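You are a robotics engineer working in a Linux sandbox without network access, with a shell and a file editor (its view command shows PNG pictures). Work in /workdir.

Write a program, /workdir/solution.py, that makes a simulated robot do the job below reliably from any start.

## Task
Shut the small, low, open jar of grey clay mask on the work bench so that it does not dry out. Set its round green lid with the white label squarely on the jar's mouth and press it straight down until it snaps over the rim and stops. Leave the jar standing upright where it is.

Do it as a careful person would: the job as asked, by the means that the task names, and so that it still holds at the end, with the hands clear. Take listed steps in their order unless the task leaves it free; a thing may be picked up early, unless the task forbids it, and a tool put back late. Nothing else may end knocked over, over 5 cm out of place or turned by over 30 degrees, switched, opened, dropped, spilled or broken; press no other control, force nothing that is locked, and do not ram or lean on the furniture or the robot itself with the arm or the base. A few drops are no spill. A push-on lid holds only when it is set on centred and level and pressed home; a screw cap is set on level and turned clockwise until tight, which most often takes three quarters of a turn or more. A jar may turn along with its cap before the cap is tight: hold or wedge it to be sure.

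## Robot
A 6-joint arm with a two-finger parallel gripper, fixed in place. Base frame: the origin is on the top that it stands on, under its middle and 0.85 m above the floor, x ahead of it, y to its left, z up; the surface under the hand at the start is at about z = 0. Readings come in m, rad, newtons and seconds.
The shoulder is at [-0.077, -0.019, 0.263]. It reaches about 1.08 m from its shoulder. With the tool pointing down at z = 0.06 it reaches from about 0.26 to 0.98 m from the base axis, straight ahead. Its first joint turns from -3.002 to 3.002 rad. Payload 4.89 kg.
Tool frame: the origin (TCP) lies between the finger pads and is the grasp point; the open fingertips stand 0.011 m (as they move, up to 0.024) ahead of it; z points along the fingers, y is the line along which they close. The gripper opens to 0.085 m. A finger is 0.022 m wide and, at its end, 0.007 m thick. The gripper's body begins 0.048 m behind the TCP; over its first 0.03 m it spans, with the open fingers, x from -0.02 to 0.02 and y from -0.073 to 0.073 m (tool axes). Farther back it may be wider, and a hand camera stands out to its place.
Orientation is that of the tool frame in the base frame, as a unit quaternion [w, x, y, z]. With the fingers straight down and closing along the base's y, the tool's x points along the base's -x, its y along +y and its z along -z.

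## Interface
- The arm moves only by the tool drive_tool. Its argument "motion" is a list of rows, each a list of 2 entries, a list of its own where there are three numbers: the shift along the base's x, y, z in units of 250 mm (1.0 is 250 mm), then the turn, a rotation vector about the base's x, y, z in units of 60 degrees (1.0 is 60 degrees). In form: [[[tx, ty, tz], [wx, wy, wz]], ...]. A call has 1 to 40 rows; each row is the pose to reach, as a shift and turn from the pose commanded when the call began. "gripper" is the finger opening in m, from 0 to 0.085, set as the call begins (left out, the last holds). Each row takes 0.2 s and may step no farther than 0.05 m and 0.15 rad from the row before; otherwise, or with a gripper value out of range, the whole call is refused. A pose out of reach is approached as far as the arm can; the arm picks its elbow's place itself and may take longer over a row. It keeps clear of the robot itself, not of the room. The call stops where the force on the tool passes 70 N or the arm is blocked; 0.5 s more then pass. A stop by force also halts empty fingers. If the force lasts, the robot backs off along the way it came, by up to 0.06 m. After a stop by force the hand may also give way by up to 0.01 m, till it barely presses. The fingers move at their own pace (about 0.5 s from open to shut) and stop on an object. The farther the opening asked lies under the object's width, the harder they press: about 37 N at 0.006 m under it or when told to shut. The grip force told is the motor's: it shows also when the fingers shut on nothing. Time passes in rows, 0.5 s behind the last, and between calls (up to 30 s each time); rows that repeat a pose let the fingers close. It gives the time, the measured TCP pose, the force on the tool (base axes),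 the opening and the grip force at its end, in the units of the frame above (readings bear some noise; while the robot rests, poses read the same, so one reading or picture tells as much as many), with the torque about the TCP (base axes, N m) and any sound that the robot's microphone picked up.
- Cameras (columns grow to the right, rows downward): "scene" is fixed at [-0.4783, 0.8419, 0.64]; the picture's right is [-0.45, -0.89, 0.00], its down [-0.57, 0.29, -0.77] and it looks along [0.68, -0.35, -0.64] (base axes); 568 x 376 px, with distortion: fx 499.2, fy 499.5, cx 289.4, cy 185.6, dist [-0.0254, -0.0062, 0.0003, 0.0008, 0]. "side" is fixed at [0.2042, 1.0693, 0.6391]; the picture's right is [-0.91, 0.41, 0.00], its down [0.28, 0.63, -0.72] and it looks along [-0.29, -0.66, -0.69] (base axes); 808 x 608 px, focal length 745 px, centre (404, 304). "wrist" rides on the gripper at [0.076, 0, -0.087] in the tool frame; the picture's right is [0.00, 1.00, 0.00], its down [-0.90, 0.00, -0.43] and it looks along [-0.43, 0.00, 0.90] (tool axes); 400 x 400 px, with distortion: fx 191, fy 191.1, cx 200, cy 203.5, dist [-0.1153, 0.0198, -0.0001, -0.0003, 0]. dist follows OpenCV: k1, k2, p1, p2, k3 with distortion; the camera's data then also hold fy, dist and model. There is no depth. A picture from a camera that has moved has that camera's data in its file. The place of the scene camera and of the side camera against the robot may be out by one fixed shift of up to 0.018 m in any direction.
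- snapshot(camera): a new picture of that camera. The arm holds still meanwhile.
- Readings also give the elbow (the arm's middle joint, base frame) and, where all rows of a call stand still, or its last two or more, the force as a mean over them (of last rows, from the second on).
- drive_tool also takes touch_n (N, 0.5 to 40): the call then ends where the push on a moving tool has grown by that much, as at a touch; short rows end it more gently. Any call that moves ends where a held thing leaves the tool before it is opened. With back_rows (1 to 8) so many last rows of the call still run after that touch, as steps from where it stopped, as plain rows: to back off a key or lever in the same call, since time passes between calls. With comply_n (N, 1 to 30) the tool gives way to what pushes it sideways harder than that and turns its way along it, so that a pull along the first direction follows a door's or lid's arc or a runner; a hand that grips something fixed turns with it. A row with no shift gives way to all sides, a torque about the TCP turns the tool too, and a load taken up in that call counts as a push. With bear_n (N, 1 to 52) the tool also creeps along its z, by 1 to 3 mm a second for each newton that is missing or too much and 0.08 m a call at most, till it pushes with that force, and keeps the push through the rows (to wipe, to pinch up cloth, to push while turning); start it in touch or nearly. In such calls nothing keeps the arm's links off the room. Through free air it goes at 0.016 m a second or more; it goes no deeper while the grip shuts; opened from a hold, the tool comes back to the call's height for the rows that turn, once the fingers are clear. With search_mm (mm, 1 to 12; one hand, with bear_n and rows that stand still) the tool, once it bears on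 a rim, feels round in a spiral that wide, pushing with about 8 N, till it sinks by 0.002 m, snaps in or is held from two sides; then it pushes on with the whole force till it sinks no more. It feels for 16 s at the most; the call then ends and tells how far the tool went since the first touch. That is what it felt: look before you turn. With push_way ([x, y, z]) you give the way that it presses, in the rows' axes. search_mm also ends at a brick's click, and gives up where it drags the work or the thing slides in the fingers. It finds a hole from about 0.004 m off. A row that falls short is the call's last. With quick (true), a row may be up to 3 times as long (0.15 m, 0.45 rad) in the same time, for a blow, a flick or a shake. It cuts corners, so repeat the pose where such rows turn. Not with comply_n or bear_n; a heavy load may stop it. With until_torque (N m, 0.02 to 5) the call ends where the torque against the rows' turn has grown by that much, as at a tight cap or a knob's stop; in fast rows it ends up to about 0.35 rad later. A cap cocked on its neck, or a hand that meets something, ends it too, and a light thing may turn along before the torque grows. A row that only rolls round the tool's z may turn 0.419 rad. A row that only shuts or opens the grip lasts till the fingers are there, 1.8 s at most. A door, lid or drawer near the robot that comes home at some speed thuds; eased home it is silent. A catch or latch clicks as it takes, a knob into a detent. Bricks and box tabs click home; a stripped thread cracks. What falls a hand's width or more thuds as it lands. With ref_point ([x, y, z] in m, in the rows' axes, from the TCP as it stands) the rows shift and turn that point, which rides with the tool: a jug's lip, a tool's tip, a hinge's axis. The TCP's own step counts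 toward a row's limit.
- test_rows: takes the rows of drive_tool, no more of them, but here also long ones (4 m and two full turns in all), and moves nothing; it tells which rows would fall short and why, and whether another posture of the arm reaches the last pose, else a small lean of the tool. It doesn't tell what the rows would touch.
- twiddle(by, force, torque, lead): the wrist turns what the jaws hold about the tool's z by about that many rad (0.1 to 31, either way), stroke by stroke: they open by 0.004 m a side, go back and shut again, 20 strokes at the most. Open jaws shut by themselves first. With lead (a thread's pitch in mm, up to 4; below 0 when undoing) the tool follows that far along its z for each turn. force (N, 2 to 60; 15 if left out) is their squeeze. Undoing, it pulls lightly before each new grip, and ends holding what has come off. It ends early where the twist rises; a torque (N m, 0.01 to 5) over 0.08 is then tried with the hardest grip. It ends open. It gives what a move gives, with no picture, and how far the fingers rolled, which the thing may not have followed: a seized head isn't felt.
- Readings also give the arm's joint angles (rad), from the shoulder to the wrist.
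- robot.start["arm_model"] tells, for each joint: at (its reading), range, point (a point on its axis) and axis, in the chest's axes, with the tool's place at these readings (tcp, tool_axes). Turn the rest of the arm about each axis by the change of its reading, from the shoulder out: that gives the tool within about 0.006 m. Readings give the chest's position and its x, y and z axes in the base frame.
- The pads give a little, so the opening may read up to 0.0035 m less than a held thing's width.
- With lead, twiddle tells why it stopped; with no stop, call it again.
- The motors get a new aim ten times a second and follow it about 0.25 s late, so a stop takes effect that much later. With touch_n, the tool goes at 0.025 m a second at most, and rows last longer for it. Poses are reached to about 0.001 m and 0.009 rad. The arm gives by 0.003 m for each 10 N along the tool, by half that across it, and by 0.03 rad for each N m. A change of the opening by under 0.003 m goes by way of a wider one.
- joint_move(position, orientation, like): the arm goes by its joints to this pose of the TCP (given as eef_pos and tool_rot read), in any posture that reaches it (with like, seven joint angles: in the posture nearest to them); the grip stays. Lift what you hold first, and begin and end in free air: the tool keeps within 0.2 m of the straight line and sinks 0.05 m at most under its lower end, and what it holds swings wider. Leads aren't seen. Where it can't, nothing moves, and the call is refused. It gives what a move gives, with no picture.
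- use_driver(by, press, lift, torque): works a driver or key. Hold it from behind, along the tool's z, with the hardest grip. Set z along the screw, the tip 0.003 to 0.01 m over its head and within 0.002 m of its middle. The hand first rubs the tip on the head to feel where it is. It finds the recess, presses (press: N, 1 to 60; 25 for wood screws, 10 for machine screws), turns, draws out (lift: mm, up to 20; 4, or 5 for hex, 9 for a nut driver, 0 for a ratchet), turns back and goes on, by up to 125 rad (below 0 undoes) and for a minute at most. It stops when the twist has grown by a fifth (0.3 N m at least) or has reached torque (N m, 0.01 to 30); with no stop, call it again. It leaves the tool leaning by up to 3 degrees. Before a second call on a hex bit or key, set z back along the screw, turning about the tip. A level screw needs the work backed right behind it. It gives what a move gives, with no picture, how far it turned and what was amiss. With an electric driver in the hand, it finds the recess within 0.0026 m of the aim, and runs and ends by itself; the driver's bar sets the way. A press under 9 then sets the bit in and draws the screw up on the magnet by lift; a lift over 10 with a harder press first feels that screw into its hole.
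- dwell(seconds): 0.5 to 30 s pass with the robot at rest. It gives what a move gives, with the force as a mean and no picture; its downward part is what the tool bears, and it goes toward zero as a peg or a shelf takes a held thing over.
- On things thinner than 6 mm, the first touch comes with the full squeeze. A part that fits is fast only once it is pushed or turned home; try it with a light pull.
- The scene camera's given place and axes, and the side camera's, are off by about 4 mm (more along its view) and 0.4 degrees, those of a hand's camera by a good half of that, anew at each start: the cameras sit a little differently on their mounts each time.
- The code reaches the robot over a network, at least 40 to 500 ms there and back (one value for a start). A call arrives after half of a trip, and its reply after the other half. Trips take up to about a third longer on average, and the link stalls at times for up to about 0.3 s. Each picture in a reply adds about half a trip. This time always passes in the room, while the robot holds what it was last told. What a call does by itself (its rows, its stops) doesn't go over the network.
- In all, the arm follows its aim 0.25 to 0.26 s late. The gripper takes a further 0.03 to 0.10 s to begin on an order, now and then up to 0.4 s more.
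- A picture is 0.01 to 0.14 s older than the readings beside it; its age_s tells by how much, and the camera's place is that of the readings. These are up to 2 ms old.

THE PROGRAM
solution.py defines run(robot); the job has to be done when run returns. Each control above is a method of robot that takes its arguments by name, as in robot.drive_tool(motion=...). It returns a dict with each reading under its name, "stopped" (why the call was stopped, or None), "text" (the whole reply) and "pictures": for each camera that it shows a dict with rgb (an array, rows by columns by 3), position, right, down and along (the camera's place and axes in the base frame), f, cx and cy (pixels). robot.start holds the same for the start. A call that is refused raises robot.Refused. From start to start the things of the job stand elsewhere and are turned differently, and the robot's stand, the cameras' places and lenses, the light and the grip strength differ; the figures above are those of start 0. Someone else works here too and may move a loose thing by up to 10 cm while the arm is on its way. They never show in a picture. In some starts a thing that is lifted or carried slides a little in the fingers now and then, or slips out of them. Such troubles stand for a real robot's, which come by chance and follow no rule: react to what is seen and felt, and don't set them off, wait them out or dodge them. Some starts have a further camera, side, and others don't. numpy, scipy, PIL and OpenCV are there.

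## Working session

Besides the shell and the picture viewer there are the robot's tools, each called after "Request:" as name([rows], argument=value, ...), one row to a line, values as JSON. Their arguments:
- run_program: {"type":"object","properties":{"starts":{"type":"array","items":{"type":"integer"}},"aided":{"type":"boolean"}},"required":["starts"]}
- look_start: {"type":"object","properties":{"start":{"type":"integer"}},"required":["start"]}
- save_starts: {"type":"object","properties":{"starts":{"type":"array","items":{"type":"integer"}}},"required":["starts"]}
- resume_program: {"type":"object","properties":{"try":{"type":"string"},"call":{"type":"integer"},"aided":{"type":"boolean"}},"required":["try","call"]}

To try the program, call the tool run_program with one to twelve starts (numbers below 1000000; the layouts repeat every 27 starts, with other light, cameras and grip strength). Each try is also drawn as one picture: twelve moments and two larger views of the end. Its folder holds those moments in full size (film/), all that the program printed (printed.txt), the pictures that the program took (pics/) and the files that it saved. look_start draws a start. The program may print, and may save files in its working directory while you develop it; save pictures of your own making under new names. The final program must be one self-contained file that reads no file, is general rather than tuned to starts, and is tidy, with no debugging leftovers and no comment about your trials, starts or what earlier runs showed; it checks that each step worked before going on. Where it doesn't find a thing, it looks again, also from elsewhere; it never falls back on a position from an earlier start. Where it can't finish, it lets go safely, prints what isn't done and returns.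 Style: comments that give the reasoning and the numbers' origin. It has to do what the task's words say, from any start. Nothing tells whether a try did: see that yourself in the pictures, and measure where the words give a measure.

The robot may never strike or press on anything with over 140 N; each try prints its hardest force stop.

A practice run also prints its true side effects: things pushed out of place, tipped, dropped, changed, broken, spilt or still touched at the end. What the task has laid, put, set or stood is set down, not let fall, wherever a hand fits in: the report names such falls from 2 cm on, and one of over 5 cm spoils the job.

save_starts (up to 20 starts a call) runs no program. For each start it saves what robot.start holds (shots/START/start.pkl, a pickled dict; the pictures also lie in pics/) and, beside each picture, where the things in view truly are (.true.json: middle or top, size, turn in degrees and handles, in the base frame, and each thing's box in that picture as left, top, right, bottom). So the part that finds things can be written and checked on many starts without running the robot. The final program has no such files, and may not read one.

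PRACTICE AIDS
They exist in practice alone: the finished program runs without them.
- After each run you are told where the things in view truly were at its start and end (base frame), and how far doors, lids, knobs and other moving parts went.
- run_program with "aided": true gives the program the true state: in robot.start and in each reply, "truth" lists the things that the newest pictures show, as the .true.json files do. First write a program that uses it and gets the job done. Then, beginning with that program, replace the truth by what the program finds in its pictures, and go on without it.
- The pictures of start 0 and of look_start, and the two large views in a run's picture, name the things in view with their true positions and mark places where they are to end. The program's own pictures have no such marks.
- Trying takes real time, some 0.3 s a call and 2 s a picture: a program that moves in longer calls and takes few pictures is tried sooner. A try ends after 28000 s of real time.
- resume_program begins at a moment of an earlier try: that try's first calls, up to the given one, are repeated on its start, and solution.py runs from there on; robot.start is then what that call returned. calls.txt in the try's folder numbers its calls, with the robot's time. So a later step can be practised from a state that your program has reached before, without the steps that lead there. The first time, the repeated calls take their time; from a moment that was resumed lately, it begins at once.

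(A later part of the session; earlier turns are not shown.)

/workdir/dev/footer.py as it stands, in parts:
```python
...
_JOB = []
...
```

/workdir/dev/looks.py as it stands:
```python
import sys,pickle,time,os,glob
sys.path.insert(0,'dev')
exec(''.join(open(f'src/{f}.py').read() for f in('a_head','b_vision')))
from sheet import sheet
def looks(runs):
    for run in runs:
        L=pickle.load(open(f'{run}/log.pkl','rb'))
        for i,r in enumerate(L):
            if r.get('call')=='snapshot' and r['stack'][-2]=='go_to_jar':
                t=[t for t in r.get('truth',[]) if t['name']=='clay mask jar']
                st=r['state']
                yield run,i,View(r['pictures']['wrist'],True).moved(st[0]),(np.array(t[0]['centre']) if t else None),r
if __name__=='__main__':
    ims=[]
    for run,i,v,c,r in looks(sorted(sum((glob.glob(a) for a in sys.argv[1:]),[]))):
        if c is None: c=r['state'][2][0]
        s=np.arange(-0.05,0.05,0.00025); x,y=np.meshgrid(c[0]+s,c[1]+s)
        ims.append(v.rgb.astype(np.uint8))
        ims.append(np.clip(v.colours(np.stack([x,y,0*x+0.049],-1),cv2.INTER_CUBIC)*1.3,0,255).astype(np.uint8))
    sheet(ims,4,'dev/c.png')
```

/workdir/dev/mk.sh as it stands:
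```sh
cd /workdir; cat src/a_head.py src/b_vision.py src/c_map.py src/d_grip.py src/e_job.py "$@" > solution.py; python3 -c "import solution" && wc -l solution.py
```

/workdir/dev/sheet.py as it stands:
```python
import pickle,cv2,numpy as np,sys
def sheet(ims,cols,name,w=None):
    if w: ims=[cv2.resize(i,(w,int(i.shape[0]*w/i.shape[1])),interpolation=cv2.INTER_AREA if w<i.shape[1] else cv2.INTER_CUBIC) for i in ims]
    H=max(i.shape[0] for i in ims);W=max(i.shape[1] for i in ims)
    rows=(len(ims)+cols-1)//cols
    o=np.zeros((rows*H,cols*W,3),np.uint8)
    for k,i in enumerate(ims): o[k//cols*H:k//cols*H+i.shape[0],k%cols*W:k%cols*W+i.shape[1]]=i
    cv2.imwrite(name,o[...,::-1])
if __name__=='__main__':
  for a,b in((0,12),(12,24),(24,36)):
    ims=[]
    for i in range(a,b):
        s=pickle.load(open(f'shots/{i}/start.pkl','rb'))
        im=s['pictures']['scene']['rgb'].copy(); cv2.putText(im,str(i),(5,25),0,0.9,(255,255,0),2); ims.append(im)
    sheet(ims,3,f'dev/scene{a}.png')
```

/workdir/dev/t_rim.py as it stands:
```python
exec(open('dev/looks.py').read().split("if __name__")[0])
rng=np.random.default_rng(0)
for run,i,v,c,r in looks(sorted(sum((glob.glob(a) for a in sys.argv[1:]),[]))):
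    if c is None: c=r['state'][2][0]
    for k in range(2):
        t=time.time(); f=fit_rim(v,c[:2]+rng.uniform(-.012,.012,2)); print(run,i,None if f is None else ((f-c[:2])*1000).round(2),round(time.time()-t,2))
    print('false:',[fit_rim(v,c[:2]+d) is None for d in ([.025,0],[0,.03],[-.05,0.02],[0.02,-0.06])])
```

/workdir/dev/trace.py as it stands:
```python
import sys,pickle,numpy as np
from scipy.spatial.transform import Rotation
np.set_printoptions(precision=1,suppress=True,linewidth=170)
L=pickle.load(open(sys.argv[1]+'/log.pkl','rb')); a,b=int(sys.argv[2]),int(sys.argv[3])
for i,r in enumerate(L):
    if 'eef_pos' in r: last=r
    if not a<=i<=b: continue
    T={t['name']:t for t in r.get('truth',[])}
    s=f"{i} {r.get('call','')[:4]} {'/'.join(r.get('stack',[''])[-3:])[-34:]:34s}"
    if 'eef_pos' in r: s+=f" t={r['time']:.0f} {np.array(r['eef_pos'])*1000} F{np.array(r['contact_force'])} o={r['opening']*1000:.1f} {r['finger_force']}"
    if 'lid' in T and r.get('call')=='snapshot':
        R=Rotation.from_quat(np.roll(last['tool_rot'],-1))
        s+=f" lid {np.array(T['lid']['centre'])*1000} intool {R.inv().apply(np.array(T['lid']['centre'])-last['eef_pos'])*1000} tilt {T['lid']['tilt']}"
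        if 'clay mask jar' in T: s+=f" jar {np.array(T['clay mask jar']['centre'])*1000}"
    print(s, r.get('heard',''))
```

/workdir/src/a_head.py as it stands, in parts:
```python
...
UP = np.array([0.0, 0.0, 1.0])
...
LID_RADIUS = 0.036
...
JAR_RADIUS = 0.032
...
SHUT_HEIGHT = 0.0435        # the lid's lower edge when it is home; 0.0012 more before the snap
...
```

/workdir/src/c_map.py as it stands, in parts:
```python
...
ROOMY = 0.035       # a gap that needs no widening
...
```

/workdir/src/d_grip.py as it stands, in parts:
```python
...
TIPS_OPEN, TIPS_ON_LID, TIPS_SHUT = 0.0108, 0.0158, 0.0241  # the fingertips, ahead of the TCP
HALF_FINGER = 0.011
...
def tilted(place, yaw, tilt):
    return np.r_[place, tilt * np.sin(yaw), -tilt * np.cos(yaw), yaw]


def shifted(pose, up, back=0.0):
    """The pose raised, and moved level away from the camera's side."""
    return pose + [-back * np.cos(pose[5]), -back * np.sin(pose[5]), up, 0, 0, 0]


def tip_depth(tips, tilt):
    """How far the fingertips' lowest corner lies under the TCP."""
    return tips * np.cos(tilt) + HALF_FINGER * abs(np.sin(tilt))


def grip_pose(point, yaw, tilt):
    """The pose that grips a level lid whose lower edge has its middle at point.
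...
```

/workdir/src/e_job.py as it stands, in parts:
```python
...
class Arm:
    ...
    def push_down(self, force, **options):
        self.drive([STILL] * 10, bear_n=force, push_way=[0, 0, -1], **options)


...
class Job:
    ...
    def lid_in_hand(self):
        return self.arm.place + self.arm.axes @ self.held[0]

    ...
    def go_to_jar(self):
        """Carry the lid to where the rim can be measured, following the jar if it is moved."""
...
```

Request:
run_program(starts=[10,17,28,2,23,26], aided=true)

```text
start 10: the program ran to its end; ended at 137 s after 73 calls; force stops 0; side effects: none; picture: runs/010_start10/film.png
truly, at the start (base frame, m): clay mask jar middle [0.379, 0.522, 0.025], turned 78.0 degrees; measuring jug middle [0.29, 0.33, 0.073], turned -120.0 degrees; washing up bowl middle [0.4, 0.0, 0.075], turned -90.0 degrees; bottle brush middle [0.175, 0.0, 0.032], turned -88.0 degrees; open refill pouch middle [0.25, 0.52, 0.126], turned 82.0 degrees; plastic tumbler middle [0.47, 0.47, 0.046], turned -90.0 degrees
truly, at the end (base frame, m): clay mask jar middle [0.38, 0.522, 0.025], turned 79.0 degrees; lid middle [0.38, 0.522, 0.048], turned -90.0 degrees; open refill pouch middle [0.25, 0.52, 0.126], turned 82.0 degrees; plastic tumbler middle [0.47, 0.47, 0.046], turned -90.0 degrees; measuring jug middle [0.29, 0.33, 0.073], turned -120.0 degrees; vial cap middle [0.557, 0.65, 0.054], turned -90.0 degrees; oil vial middle [0.557, 0.65, 0.029], turned -90.0 degrees; trigger middle [0.24, 0.716, 0.238], turned to -0.0 degrees (shut 0.0, open 19.0); spray nozzle middle [0.24, 0.702, 0.27], turned to 90.0 degrees (shut 0.0, open 90.0); spray bottle middle [0.24, 0.75, 0.119], turned -90.0 degrees;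 spray head middle [0.24, 0.749, 0.149], turned -90.0 degrees; funnel middle [0.4, 0.87, 0.063], turned -90.0 degrees; middle bench drawer middle [0.072, 0.58, -0.138], slid to 0.0 (shut 0.0, open 0.34)
truly, parts that move: spray nozzle turns from 0 (shut) to 90 (open) degrees: 90 at the start, 90 to 90 on the way, 90 at the end; trigger turns from 0 (shut) to 19 (open) degrees: -0 at the start, -0 to -0 on the way, -0 at the end; shower gel bottle flip lid turns from 0 (shut) to 150 (open) degrees: -0 at the start, -0 to -0 on the way, -0 at the end; junior shampoo bottle flip lid turns from 0 (shut) to 150 (open) degrees: -0 at the start, -0 to -0 on the way, -0 at the end; middle bench drawer slides from 0 (shut) to 340 (open) mm: 0 at the start, 0 to 0 on the way, 0 at the end
  mount [1.5 2.7 1.8]
  tilt 0.0 [0.017 0.769 0.017 0.    0.    5.368]
  leg [0.02 0.77 0.12 0.   0.   5.37] 0.071
  bench 0.0001 lid z -0.0003 0.0711
  held [-0.3  0.2 16.7] [ 0.3 -0.4]
  leg [ 0.16  0.62  0.27 -0.12 -0.3   5.4 ] 0.038
  leg [ 0.27  0.58  0.32 -0.2  -0.38  5.53] 0.033
  leg [ 0.32  0.55  0.29 -0.17 -0.43  5.58] 0.032
  leg [ 0.36  0.52  0.22 -0.08 -0.43  5.65] 0.034
  leg [ 0.38  0.52  0.17 -0.05 -0.28  5.52] 0.033
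  leg [ 0.36  0.55  0.11 -0.   -0.03  5.46] 0.034
  leg [0.34 0.56 0.1  0.   0.   5.35] 0.017
  held [-0.4  0.5 16.4] [0.4 0. ]
  rim r 32.0 n 94
  held [-0.4  0.1 16.6] [-0.1 -0.3]
  touch True [ 0.5 -0.1 45.2]
   # 60 snap None
  push [ 0.6  0.5 43.4] True
  top 0.0519 [-3.3, -2.7, 27.4] True
  lid [ 1.3  0.3 44.2] [-0.1  0. ]
The jar is shut.

start 17: the program ran to its end; ended at 115 s after 70 calls; force stops 0; side effects: none; picture: runs/010_start17/film.png
truly, at the start (base frame, m): clay mask jar middle [0.148, 0.836, 0.025], turned 170.0 degrees; spray nozzle middle [0.24, 0.702, 0.27], turned to 90.0 degrees (shut 0.0, open 90.0); trigger middle [0.24, 0.716, 0.238], turned to -0.0 degrees (shut 0.0, open 19.0); lid middle [0.02, 0.77, 0.005], turned -90.0 degrees; spray head middle [0.24, 0.749, 0.149], turned -90.0 degrees; open refill pouch middle [0.25, 0.52, 0.126], turned 82.0 degrees; spray bottle middle [0.24, 0.75, 0.119], turned -90.0 degrees; middle bench drawer middle [0.072, 0.58, -0.138], slid to 0.0 (shut 0.0, open 0.34)
truly, at the end (base frame, m): clay mask jar middle [0.149, 0.837, 0.025], turned 171.0 degrees; spray head middle [0.24, 0.749, 0.149], turned -90.0 degrees; trigger middle [0.24, 0.716, 0.238], turned to -0.0 degrees (shut 0.0, open 19.0); spray nozzle middle [0.24, 0.702, 0.27], turned to 90.0 degrees (shut 0.0, open 90.0); lid middle [0.149, 0.837, 0.048], turned -91.0 degrees; spray bottle middle [0.24, 0.75, 0.119], turned -90.0 degrees; scouring sponge middle [0.21, 0.95, 0.015]; open refill pouch middle [0.25, 0.52, 0.126], turned 82.0 degrees; vial cap middle [0.42, 0.722, 0.054], turned -90.0 degrees; funnel middle [0.4, 0.87, 0.063], turned -90.0 degrees; oil vial middle [0.42, 0.722, 0.029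], turned -90.0 degrees; middle bench drawer middle [0.072, 0.58, -0.138], slid to 0.0 (shut 0.0, open 0.34)
truly, parts that move: spray nozzle turns from 0 (shut) to 90 (open) degrees: 90 at the start, 90 to 90 on the way, 90 at the end; trigger turns from 0 (shut) to 19 (open) degrees: -0 at the start, -0 to -0 on the way, -0 at the end; middle bench drawer slides from 0 (shut) to 340 (open) mm: 0 at the start, 0 to 0 on the way, 0 at the end; shower gel bottle flip lid turns from 0 (shut) to 150 (open) degrees: -0 at the start, -0 to -0 on the way, -0 at the end; junior shampoo bottle flip lid turns from 0 (shut) to 150 (open) degrees: -0 at the start, -0 to -0 on the way, -0 at the end
  mount [ 0.3  2.2 -0.6]
  tilt 30.0 [ 0.017  0.766  0.02   0.35  -0.389  7.015]
  leg [-0.03  0.73  0.12  0.35 -0.39  7.02] 0.15
  bench 0.0000 lid z 0.0006 0.0721
  held [-7.1  0.4 19.3] [0.5 0.5]
  leg [ 0.09  0.78  0.1   0.35 -0.39  7.01] 0.043
  held [-7.2  0.5 19.2] [1.2 0.2]
  rim r 31.8 n 103
  held [-7.1  0.4 19.4] [1.1 0.2]
  touch True [ 0.5  0.2 49.1]
   # 57 snap None
  push [ 0.2  0.3 43.1] True
  top 0.0517 [-0.5, -4.5, 28.7] True
  lid [-0.2  0.3 43.3] [0.8 1. ]
The jar is shut.

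start 28: the program ran to its end; ended at 202 s after 111 calls; force stops 0; side effects: none; picture: runs/010_start28/film.png
truly, at the start (base frame, m): clay mask jar middle [0.339, 0.807, 0.025], turned -21.0 degrees; open refill pouch middle [0.25, 0.62, 0.126], turned 82.0 degrees; measuring jug middle [0.29, 0.43, 0.073], turned -120.0 degrees; spray nozzle middle [0.24, 0.802, 0.27], turned to 90.0 degrees (shut 0.0, open 90.0); trigger middle [0.24, 0.816, 0.238], turned to -0.0 degrees (shut 0.0, open 19.0); spray head middle [0.24, 0.849, 0.149], turned -90.0 degrees; spray bottle middle [0.24, 0.85, 0.119], turned -90.0 degrees; plastic tumbler middle [0.47, 0.57, 0.046], turned -90.0 degrees
truly, at the end (base frame, m): clay mask jar middle [0.34, 0.808, 0.025], turned -21.0 degrees; lid middle [0.34, 0.808, 0.048], turned 39.0 degrees; trigger middle [0.24, 0.816, 0.238], turned to -0.0 degrees (shut 0.0, open 19.0); spray bottle middle [0.24, 0.85, 0.119], turned -90.0 degrees; spray head middle [0.24, 0.849, 0.149], turned -90.0 degrees; spray nozzle middle [0.24, 0.802, 0.27], turned to 90.0 degrees (shut 0.0, open 90.0); open refill pouch middle [0.25, 0.62, 0.126], turned 82.0 degrees; funnel middle [0.4, 0.97, 0.063], turned -90.0 degrees; oil vial middle [0.519, 0.75, 0.029], turned -90.0 degrees; plastic tumbler middle [0.47, 0.57, 0.046], turned -90.0 degrees; scouring sponge middle [0.21, 1.05, 0.015]; soap dish middle [0.53, 1.07, 0.012], turned -90.0 degrees; measuring jug middle [0.29, 0.43, 0.073], turned -120.0 degrees; bar of soap middle [0.36, 1.21, 0.015], turned -75.0 degrees
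truly, parts that move: spray nozzle turns from 0 (shut) to 90 (open) degrees: 90 at the start, 90 to 90 on the way, 90 at the end; trigger turns from 0 (shut) to 19 (open) degrees: -0 at the start, -0 to -0 on the way, -0 at the end; shower gel bottle flip lid turns from 0 (shut) to 150 (open) degrees: -0 at the start, -0 to -0 on the way, -0 at the end
  mount [ 1.3 -1.   0.5]
  tilt 30.0 [ 0.018  0.869  0.02  -0.014 -0.523  6.257]
  leg [-0.04  0.87  0.12 -0.01 -0.52  6.26] 0.174
  bench 0.0002 lid z -0.0002 0.0717
  held [-7.1  0.1 19.9] [1.8 0.1]
  leg [ 0.11  0.79  0.15  0.1  -0.48  4.68] 0.063
   # 47 thud stopped in row 21: the held thing left the tool; the commanded pose is now the measured one
Trouble: the lid has slipped out of the fingers.
  tilt 30.0 [ 0.108  0.843  0.02  -0.145 -0.503  6.003]
  leg [ 0.05  0.86  0.12 -0.14 -0.5   6.  ] 0.067
  bench 0.0000 lid z 0.0000 0.0717
  held [-8.1  0.  19.5] [ 1.1 -0.1]
  leg [ 0.17  0.72  0.28  0.13 -0.49  5.42] 0.033
  leg [ 0.27  0.73  0.31  0.22 -0.42  5.01] 0.032
  leg [ 0.37  0.76  0.19  0.25 -0.32  4.51] 0.033
   # 67 None stopped in row 9: the held thing left the tool; the commanded pose is now the measured one
Trouble: the lid has slipped out of the fingers.
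  tilt 10.0 [0.412 0.756 0.018 0.011 0.174 3.078]
  leg [ 0.4   0.76  0.15  0.16 -0.2   4.24] 0.033
  leg [ 0.43  0.76  0.08  0.04 -0.02  3.43] 0.035
  leg [0.42 0.75 0.08 0.01 0.17 3.08] 0.027
  bench 0.0002 lid z 0.0004 0.0709
  held [-2.4  0.1 17.9] [-0.4  0.1]
  leg [ 0.41  0.74  0.09  0.05 -0.01  2.7 ] 0.023
  leg [0.38 0.75 0.1  0.15 0.09 2.13] 0.028
  held [-2.6  0.3 18. ] [-0.7  0. ]
  rim r 31.7 n 120
  held [-2.3 -0.1 18. ] [-0.4  0.6]
  touch True [ 0.  -0.4 44.5]
   # 98 snap None
  push [ 0.2 -0.1 43.2] True
  top 0.0519 [-2.8, -4.4, 28.5] True
  lid [ 0.6  0.7 43.5] [-0.1  0.2]
The jar is shut.

start 2: the program ran to its end; ended at 124 s after 71 calls; force stops 0; side effects: none; picture: runs/010_start2/film.png
truly, at the start (base frame, m): clay mask jar middle [0.142, 0.624, 0.025], turned 42.0 degrees; measuring jug middle [0.29, 0.33, 0.073], turned -120.0 degrees; open refill pouch middle [0.25, 0.52, 0.126], turned 82.0 degrees; plastic tumbler middle [0.47, 0.47, 0.046], turned -90.0 degrees; vial cap middle [0.331, 0.65, 0.054], turned -90.0 degrees; oil vial middle [0.331, 0.65, 0.029], turned -90.0 degrees; spray nozzle middle [0.24, 0.702, 0.27], turned to 90.0 degrees (shut 0.0, open 90.0); trigger middle [0.24, 0.716, 0.238], turned to -0.0 degrees (shut 0.0, open 19.0); washing up bowl middle [0.4, 0.0, 0.075], turned -90.0 degrees; spray head middle [0.24, 0.749, 0.149], turned -90.0 degrees; bottle brush middle [0.175, 0.0, 0.032], turned -88.0 degrees; spray bottle middle [0.24, 0.75, 0.119], turned -90.0 degrees
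truly, at the end (base frame, m): clay mask jar middle [0.142, 0.625, 0.025], turned 42.0 degrees; lid middle [0.142, 0.625, 0.048], turned -159.0 degrees; open refill pouch middle [0.25, 0.52, 0.126], turned 82.0 degrees; spray bottle middle [0.24, 0.75, 0.119], turned -90.0 degrees; trigger middle [0.24, 0.716, 0.238], turned to -0.0 degrees (shut 0.0, open 19.0); spray nozzle middle [0.24, 0.702, 0.27], turned to 90.0 degrees (shut 0.0, open 90.0); vial cap middle [0.331, 0.65, 0.054], turned -90.0 degrees; spray head middle [0.24, 0.749, 0.149], turned -90.0 degrees; oil vial middle [0.331, 0.65, 0.029], turned -90.0 degrees; middle bench drawer middle [0.072, 0.58, -0.138], slid to 0.0 (shut 0.0, open 0.34); measuring jug middle [0.29, 0.33, 0.073], turned -120.0 degrees; scouring sponge middle [0.21, 0.95, 0.015]; funnel middle [0.4, 0.87, 0.063], turned -90.0 degrees; plastic tumbler middle [0.47, 0.47, 0.046], turned -90.0 degrees
truly, parts that move: spray nozzle turns from 0 (shut) to 90 (open) degrees: 90 at the start, 90 to 90 on the way, 90 at the end; trigger turns from 0 (shut) to 19 (open) degrees: -0 at the start, -0 to -0 on the way, -0 at the end; shower gel bottle flip lid turns from 0 (shut) to 150 (open) degrees: -0 at the start, -0 to -0 on the way, -0 at the end; junior shampoo bottle flip lid turns from 0 (shut) to 150 (open) degrees: -0 at the start, -0 to -0 on the way, -0 at the end; middle bench drawer slides from 0 (shut) to 340 (open) mm: 0 at the start, 0 to 0 on the way, 0 at the end; left bench drawer slides from 0 (shut) to 340 (open) mm: 0 at the start, 0 to 0 on the way, 0 at the end
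  mount [ 1.3 -1.3 -4.5]
  tilt -20.0 [ 0.015  0.769  0.02  -0.111 -0.331  2.819]
  leg [-0.02  0.78  0.12 -0.11 -0.33  2.82] 0.113
  bench 0.0002 lid z 0.0002 0.0716
  held [ 3.9  0.2 20.4] [ 0.4 -0.5]
  leg [ 0.14  0.6   0.12 -0.33 -0.06  1.74] 0.033
  leg [ 0.15  0.59  0.1  -0.34 -0.06  1.74] 0.02
  held [ 2.5  0.3 22.6] [-0.3  1.4]
  rim r 32.2 n 95
  held [ 2.2  0.7 21.7] [-0.5  1.4]
  touch True [-0.1 -0.4 50.2]
   # 58 snap None
  push [ 0.2 -0.  44.1] True
  top 0.0518 [0.6, -7.1, 27.7] True
  lid [-0.4  2.7 43.8] [ 0.3 -0.8]
The jar is shut.

start 23: the program ran to its end; ended at 106 s after 67 calls; force stops 0; side effects: none; picture: runs/010_start23/film.png
truly, at the start (base frame, m): clay mask jar middle [0.144, 0.68, 0.025], turned 10.0 degrees; lid middle [0.02, 0.77, 0.005], turned -90.0 degrees
truly, at the end (base frame, m): clay mask jar middle [0.144, 0.682, 0.025], turned 10.0 degrees; trigger middle [0.24, 0.717, 0.238], turned to -0.0 degrees (shut 0.0, open 19.0); spray nozzle middle [0.24, 0.702, 0.27], turned to 90.0 degrees (shut 0.0, open 90.0); spray head middle [0.24, 0.75, 0.149], turned -90.0 degrees; lid middle [0.144, 0.682, 0.048], turned -100.0 degrees; spray bottle middle [0.24, 0.75, 0.119], turned -90.0 degrees; open refill pouch middle [0.25, 0.52, 0.126], turned 82.0 degrees; vial cap middle [0.332, 0.65, 0.054], turned -90.0 degrees; oil vial middle [0.332, 0.65, 0.029], turned -90.0 degrees; scouring sponge middle [0.21, 0.95, 0.015]; middle bench drawer middle [0.071, 0.58, -0.138], slid to 0.0 (shut 0.0, open 0.34); funnel middle [0.4, 0.87, 0.063], turned -90.0 degrees; measuring jug middle [0.29, 0.33, 0.073], turned -120.0 degrees
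truly, parts that move: spray nozzle turns from 0 (shut) to 90 (open) degrees: 90 at the start, 90 to 90 on the way, 90 at the end; trigger turns from 0 (shut) to 19 (open) degrees: -0 at the start, -0 to -0 on the way, -0 at the end; shower gel bottle flip lid turns from 0 (shut) to 150 (open) degrees: -0 at the start, -0 to -0 on the way, -0 at the end; junior shampoo bottle flip lid turns from 0 (shut) to 150 (open) degrees: -0 at the start, -0 to -0 on the way, -0 at the end; middle bench drawer slides from 0 (shut) to 340 (open) mm: 0 at the start, 0 to 0 on the way, 0 at the end
  mount [0.3 1.9 3.2]
  tilt -20.0 [ 0.017  0.771  0.02  -0.061 -0.344  2.967]
  leg [-0.02  0.78  0.12 -0.06 -0.34  2.97] 0.132
  bench 0.0002 lid z 0.0002 0.071
  held [ 5.3  0.  19.2] [ 0.1 -0.1]
  leg [ 0.15  0.68  0.13 -0.12 -0.33  2.79] 0.035
  held [ 5.4 -0.3 19. ] [-0.2 -0. ]
  rim r 31.8 n 83
  held [ 4.9 -0.3 18.9] [-0.1  0.2]
  touch True [ 0.8  0.3 45.1]
   # 54 snap None
  push [ 0.5  0.7 43.3] True
  top 0.0518 [-0.6, -6.5, 28.5] True
  lid [-0.3  2.  43.3] [ 0.4 -0.2]
The jar is shut.

start 26: the program ran to its end; ended at 130 s after 84 calls; force stops 0; side effects: none; picture: runs/010_start26/film.png
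truly, at the start (base frame, m): clay mask jar middle [0.158, 0.588, 0.025], turned -121.0 degrees; lid middle [0.02, 0.82, 0.005], turned -90.0 degrees; spray nozzle middle [0.24, 0.752, 0.27], turned to 90.0 degrees (shut 0.0, open 90.0); trigger middle [0.24, 0.766, 0.238], turned to -0.0 degrees (shut 0.0, open 19.0); spray head middle [0.24, 0.799, 0.149], turned -90.0 degrees; open refill pouch middle [0.25, 0.57, 0.126], turned 82.0 degrees; spray bottle middle [0.24, 0.8, 0.119], turned -90.0 degrees; middle bench drawer middle [0.072, 0.63, -0.138], slid to 0.0 (shut 0.0, open 0.34)
truly, at the end (base frame, m): clay mask jar middle [0.157, 0.589, 0.025], turned -121.0 degrees; open refill pouch middle [0.25, 0.57, 0.126], turned 82.0 degrees; lid middle [0.157, 0.589, 0.048], turned -64.0 degrees; spray nozzle middle [0.24, 0.752, 0.27], turned to 90.0 degrees (shut 0.0, open 90.0); trigger middle [0.24, 0.766, 0.238], turned to -0.0 degrees (shut 0.0, open 19.0); spray head middle [0.24, 0.799, 0.149], turned -90.0 degrees; spray bottle middle [0.24, 0.8, 0.119], turned -90.0 degrees; measuring jug middle [0.29, 0.38, 0.073], turned -120.0 degrees; vial cap middle [0.363, 0.7, 0.054], turned -90.0 degrees; oil vial middle [0.363, 0.7, 0.029], turned -90.0 degrees; middle bench drawer middle [0.072, 0.63, -0.138], slid to 0.0 (shut 0.0, open 0.34); plastic tumbler middle [0.47, 0.52, 0.046], turned -90.0 degrees
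truly, parts that move: spray nozzle turns from 0 (shut) to 90 (open) degrees: 90 at the start, 90 to 90 on the way, 90 at the end; trigger turns from 0 (shut) to 19 (open) degrees: -0 at the start, -0 to -0 on the way, -0 at the end; middle bench drawer slides from 0 (shut) to 340 (open) mm: 0 at the start, 0 to 0 on the way, 0 at the end; shower gel bottle flip lid turns from 0 (shut) to 150 (open) degrees: -0 at the start, -0 to -0 on the way, -0 at the end; junior shampoo bottle flip lid turns from 0 (shut) to 150 (open) degrees: -0 at the start, -0 to -0 on the way, -0 at the end; left bench drawer slides from 0 (shut) to 340 (open) mm: 0 at the start, 0 to 0 on the way, 0 at the end
  mount [ 1.8  0.8 -0.5]
  tilt -10.0 [ 0.017  0.819  0.018  0.047 -0.168  3.414]
  leg [ 0.    0.81  0.12  0.05 -0.17  3.41] 0.102
  bench -0.0000 lid z 0.0005 0.0713
  held [ 2.5  0.2 18.6] [-0.   0.2]
  leg [ 0.16  0.59  0.17  0.04 -0.17  3.35] 0.033
   # 46 None stopped in row 12: the held thing left the tool; the commanded pose is now the measured one
Trouble: the lid has slipped out of the fingers.
  tilt -10.0 [ 0.069  0.734  0.018 -0.042 -0.169  2.899]
  leg [ 0.05  0.74  0.12 -0.04 -0.17  2.9 ] 0.067
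  bench 0.0002 lid z -0.0000 0.0721
  held [ 3.6  0.4 17.1] [ 0. -0.]
  leg [ 0.16  0.59  0.17  0.01 -0.17  3.2 ] 0.032
  held [ 3.9  0.1 17.1] [-0.2 -0. ]
  rim r 31.7 n 95
  held [ 4.2 -0.2 17.5] [-0.  -0.4]
  touch True [ 0.5  0.1 47.9]
   # 71 snap None
  push [ 0.1  0.3 42.9] True
  top 0.0517 [0.8, -4.5, 27.8] True
  lid [-0.9  1.  43.5] [0.7 0.1]
The jar is shut.
```

```bash
cd /workdir; python3 dev/trace.py runs/010_start28 43 51 | cut -c1-150; python3 dev/trace.py runs/010_start28 62 70| cut -c1-150;  python3 dev/trace.py runs/010_start26 43 49| cut -c1-150; python3 dev/trace.py runs/010_start2 44 53| cut -c1-150; python3 dev/looks.py 'runs/010*'; python3 dev/t_rim.py 'runs/010*' | grep -v "^  rim"
```

```text
43 driv pick_up/nudge/drive                t=86 [ 16.4 870.9  20.9] F[ 0.7 -0.3 -0.2] o=85.3 0.0 
44 driv pick_up/grip/drive                 t=88 [ 16.2 871.   21. ] F[ 0.   0.4 -0.2] o=71.7 42.6 
45 snap attempt/pick_up/view               lid [ 21. 871.   5.] intool [-3.9 -0.1 16.2] tilt 0 jar [339. 807.  25.] 
46 driv pick_up/move/drive                 t=91 [ 16.2 871.   81.2] F[ 0.2 -1.4 -0.9] o=71.7 42.5 
47 driv fly/move/drive                     t=97 [ 99.9 793.3 146.1] F[-0.2 -0.1  0.4] o=0.0 30.9 thud
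48 driv let_go/grip/drive                  t=99 [ 99.8 793.3 146. ] F[ 0.  -1.   0.1] o=85.2 0.2 
49 driv let_go/move/drive                  t=101 [ 99.8 793.3 146. ] F[ 1.   0.5 -0.6] o=85.2 0.1 
50 snap look_again/views/view              lid [110. 842.   5.] intool [-42.6  51.2 133.9] tilt 0 jar [339. 807.  25.] 
51 snap look_again/views/view              lid [110. 842.   5.] intool [-42.6  51.2 133.9] tilt 0 jar [339. 807.  25.] 
62 driv pick_up/grip/drive                 t=120 [107.6 843.1  21. ] F[ 0.  -0.8  0. ] o=71.7 42.9 
63 snap attempt/pick_up/view               lid [110. 842.   5.] intool [-5.8  0.3 15.1] tilt 0 jar [339. 807.  25.] 
64 driv pick_up/move/drive                 t=123 [107.5 842.3  79.9] F[ 0.5  0.5 -1.1] o=71.7 42.0 
65 driv fly/move/drive                     t=128 [172.3 716.1 285.4] F[ 0.7  0.9 -0.3] o=70.9 40.6 
66 driv fly/move/drive                     t=130 [273.6 728.7 306.4] F[-0.3  0.6 -0.7] o=70.9 40.3 
67 driv fly/move/drive                     t=133 [370.1 762.  196.8] F[ 0.  -0.3 -0.7] o=0.0 30.4 
68 driv let_go/grip/drive                  t=135 [370.1 762.5 197. ] F[0.2 1.3 0. ] o=85.2 0.0 
69 driv let_go/move/drive                  t=136 [370.1 762.5 197. ] F[ 0.5 -0.5 -0.6] o=85.2 0.1 
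70 snap look_again/views/view              lid [410. 756.   5.] intool [ 56.5  12.7 187.5] tilt 0 jar [339. 807.  25.] 
43 driv pick_up/grip/drive                 t=71 [ 20.3 821.   18.7] F[ 0.1 -0.6 -0.6] o=71.3 36.0 
44 snap attempt/pick_up/view               lid [ 20. 821.   5.] intool [ 2.6  0.1 13.5] tilt 0 jar [158. 588.  25.] 
45 driv pick_up/move/drive                 t=73 [ 18.2 821.8  77.6] F[-0.1  0.1  0.3] o=71.3 35.9 
46 driv fly/move/drive                     t=77 [129.7 635.9 153.5] F[-0.6  0.2  0.4] o=0.2 29.1 
47 driv let_go/grip/drive                  t=79 [129.1 635.9 153.1] F[-0.2 -0.7  0.5] o=85.1 0.0 
48 driv let_go/move/drive                  t=80 [129.1 635.9 153.1] F[0.3 0.1 0.1] o=85.1 0.0 
49 snap look_again/views/view              lid [ 70. 733.   5.] intool [ 60.4 107.1 140.5] tilt 0 jar [158. 588.  25.] 
44 driv pick_up/grip/drive                 t=82 [ 17.4 771.2  20.7] F[0.4 0.6 2.7] o=71.6 42.4 
45 snap attempt/pick_up/view               lid [ 20. 770.   5.] intool [ 2.7 -0.2 15.7] tilt 0 jar [142. 624.  25.] 
46 driv pick_up/move/drive                 t=84 [ 19.1 771.3  79.3] F[-0.2 -0.5 -0.1] o=71.6 41.9 
47 driv fly/move/drive                     t=90 [136.2 599.4 123. ] F[ 0.1 -0.7  0.2] o=71.1 39.9 
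48 driv fly/move/drive                     t=91 [146.9 585.1  99.3] F[0.3 0.2 0.1] o=71.1 39.9 
49 snap set_on/go_to_jar/view              lid [148. 581.  82.] intool [ 1.9  0.3 17.7] tilt 2 jar [142. 624.  25.] 
50 driv level_over_jar/move/drive          t=94 [141.7 629.5  99.6] F[ 0.1 -0.6 -0.4] o=71.1 39.6 
51 driv level_over_jar/move/drive          t=95 [141.1 627.5  80.7] F[-0.2  0.  -0.5] o=71.1 39.1 
52 snap attempt/set_on/view                lid [142. 623.  64.] intool [ 1.4  0.1 17.3] tilt 2 jar [142. 624.  25.] 
53 driv centre_lid/nudge/drive             t=97 [139.6 627.8  73.4] F[-0.3 -0.5 -0.9] o=71.1 39.3 
runs/010_start10 54 [ 0.12 -0.62] 0.28
runs/010_start10 54 [ 0.1  -0.58] 0.16
false: [True, True, True, True]
runs/010_start17 48 [ 0.24 -0.04] 0.16
runs/010_start17 48 [ 0.22 -0.04] 0.16
false: [True, True, True, True]
runs/010_start2 49 [ 0.62 -0.89] 0.16
runs/010_start2 49 [ 0.52 -0.85] 0.21
false: [True, True, True, True]
runs/010_start23 47 [ 0.26 -0.34] 0.16
runs/010_start23 47 [ 0.26 -0.35] 0.17
false: [True, True, True, True]
runs/010_start26 65 [-0.07  0.22] 0.16
runs/010_start26 65 [-0.04  0.18] 0.16
false: [True, True, True, True]
runs/010_start28 89 [0.2  0.29] 0.17
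runs/010_start28 89 [0.21 0.31] 0.15
false: [True, True, True, True]
```

View /workdir/dev/c.png

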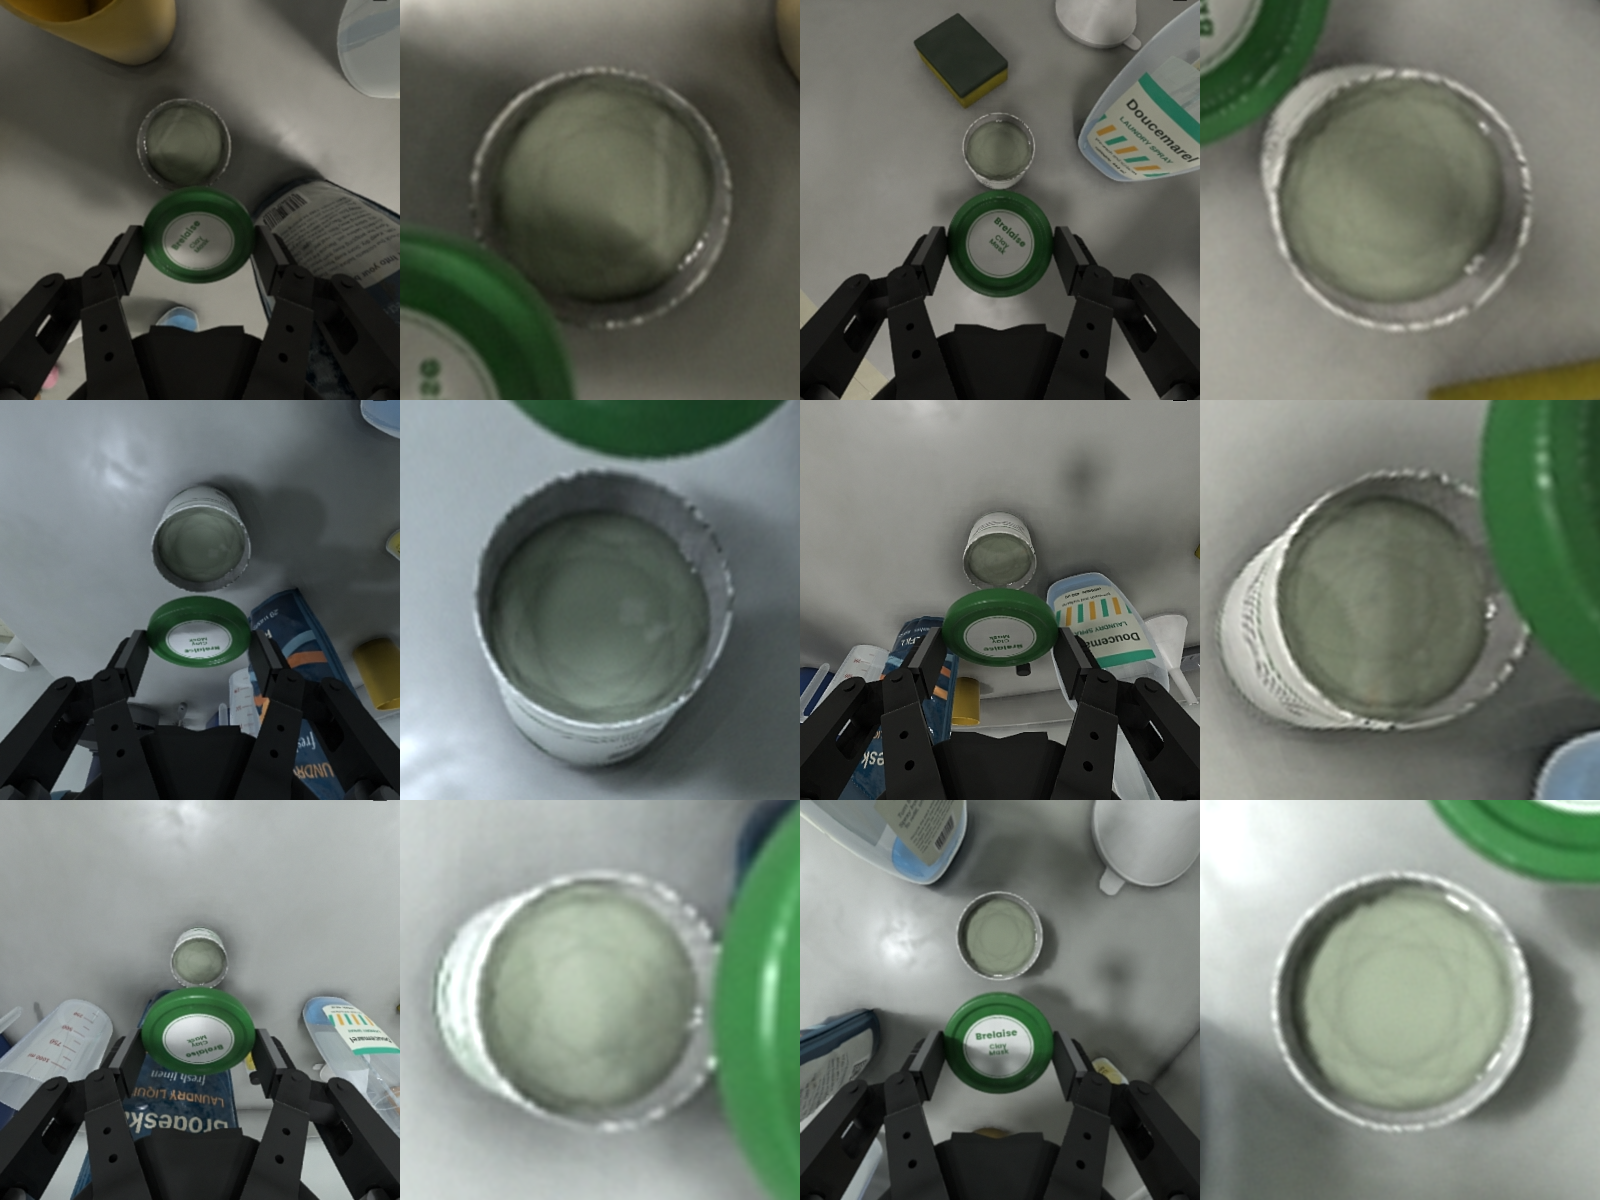

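```bash
cd /workdir; cat > dev/ed.py <<'E'
class Ed:
    def __init__(s,name): s.p=f'/workdir/src/{name}.py'; s.s=open(s.p).read()
    def rep(s,x,y):
        assert x in s.s, x
        s.s=s.s.replace(x,y); return s
    def between(s,x,y,new):
        a=s.s.index(x); b=s.s.index(y,a) if y else len(s.s)
        s.s=s.s[:a]+new+s.s[b:]; return s
    def save(s): open(s.p,'w').write(s.s)
E
python3 - <<'E'
import sys; sys.path.insert(0,'dev')
from ed import Ed
e=Ed('d_grip')
e.between("def grip_pose","def best_approach",'''def grip_pose(point, yaw, tilt):
    """The pose that grips a level lid whose lower edge has its middle at point.

    The lid is thin, so the fingertips go down to that edge. Tilted pads meet it
    so near their lowest corner that they miss only 0.0015 of its height.
    """
    pose = tilted(point + (tip_depth(TIPS_ON_LID, tilt) + 0.0003) * UP, yaw, tilt)
    off_middle = np.sign(tilt) * (HALF_FINGER - 0.0015 / max(abs(np.sin(tilt)), 0.0015 / HALF_FINGER))
    return shifted(pose, 0.0, TIPS_ON_LID * np.sin(tilt) - off_middle * np.cos(tilt))


''')
e.rep("merit = min(gap, ROOMY) + 0.05 * min(gap, 0.1)","merit = min(gap, 0.025) + 0.1 * min(gap, 0.07)")
e.rep("max(0.0, LID_RADIUS + JAR_RADIUS + 0.006 - slope * up)","max(0.0, LID_RADIUS + JAR_RADIUS + 0.010 - slope * up)")
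e.save()
e=Ed('e_job')
e.rep('''        for _ in range(3):
            self.go_to_jar()
''','''        for _ in range(3):
            self.go_to_jar()
''')
e.rep('''                print("  push", ((self.lid_in_hand - [*self.jars[-1], 0]) * 1000).round(1), arm.snapped)
''','''                print("  push", ((self.lid_in_hand - [*self.jars[-1], 0]) * 1000).round(1), arm.snapped)
                if not arm.snapped and self.lid_in_hand[2] > SHUT_HEIGHT + 0.003:
                    arm.push_down(18, search_mm=5)
                    print("  search", ((self.lid_in_hand - [*self.jars[-1], 0]) * 1000).round(1), arm.snapped, arm.reading["text"][-330:])
''')
e.save()
E
cat > dev/offset.py <<'E'
_fit_rim = fit_rim
def fit_rim(view, guess):
    r = _fit_rim(view, guess)
    if r is None: return r
    k = int(abs(REC.start['eef_pos'][0]) * 1e4) % 3
    a = _JOB[0].arm.axes
    d = [a[:2, 0], a[:2, 1], -0.7 * (a[:2, 0] + a[:2, 1])][k] * 0.0035
    print('  offset kind', k, d.round(4))
    return r + d
E
sh dev/mk.sh dev/footer.py dev/offset.py; python3 -c "
import pickle
for i in (4,5,6,8,13,14,16): print(i,int(abs(pickle.load(open(f'shots/{i}/start.pkl','rb'))['eef_pos'][0])*1e4)%3)"
```

```text
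1090 solution.py
4 1
5 0
6 1
8 2
13 0
14 2
16 1
```

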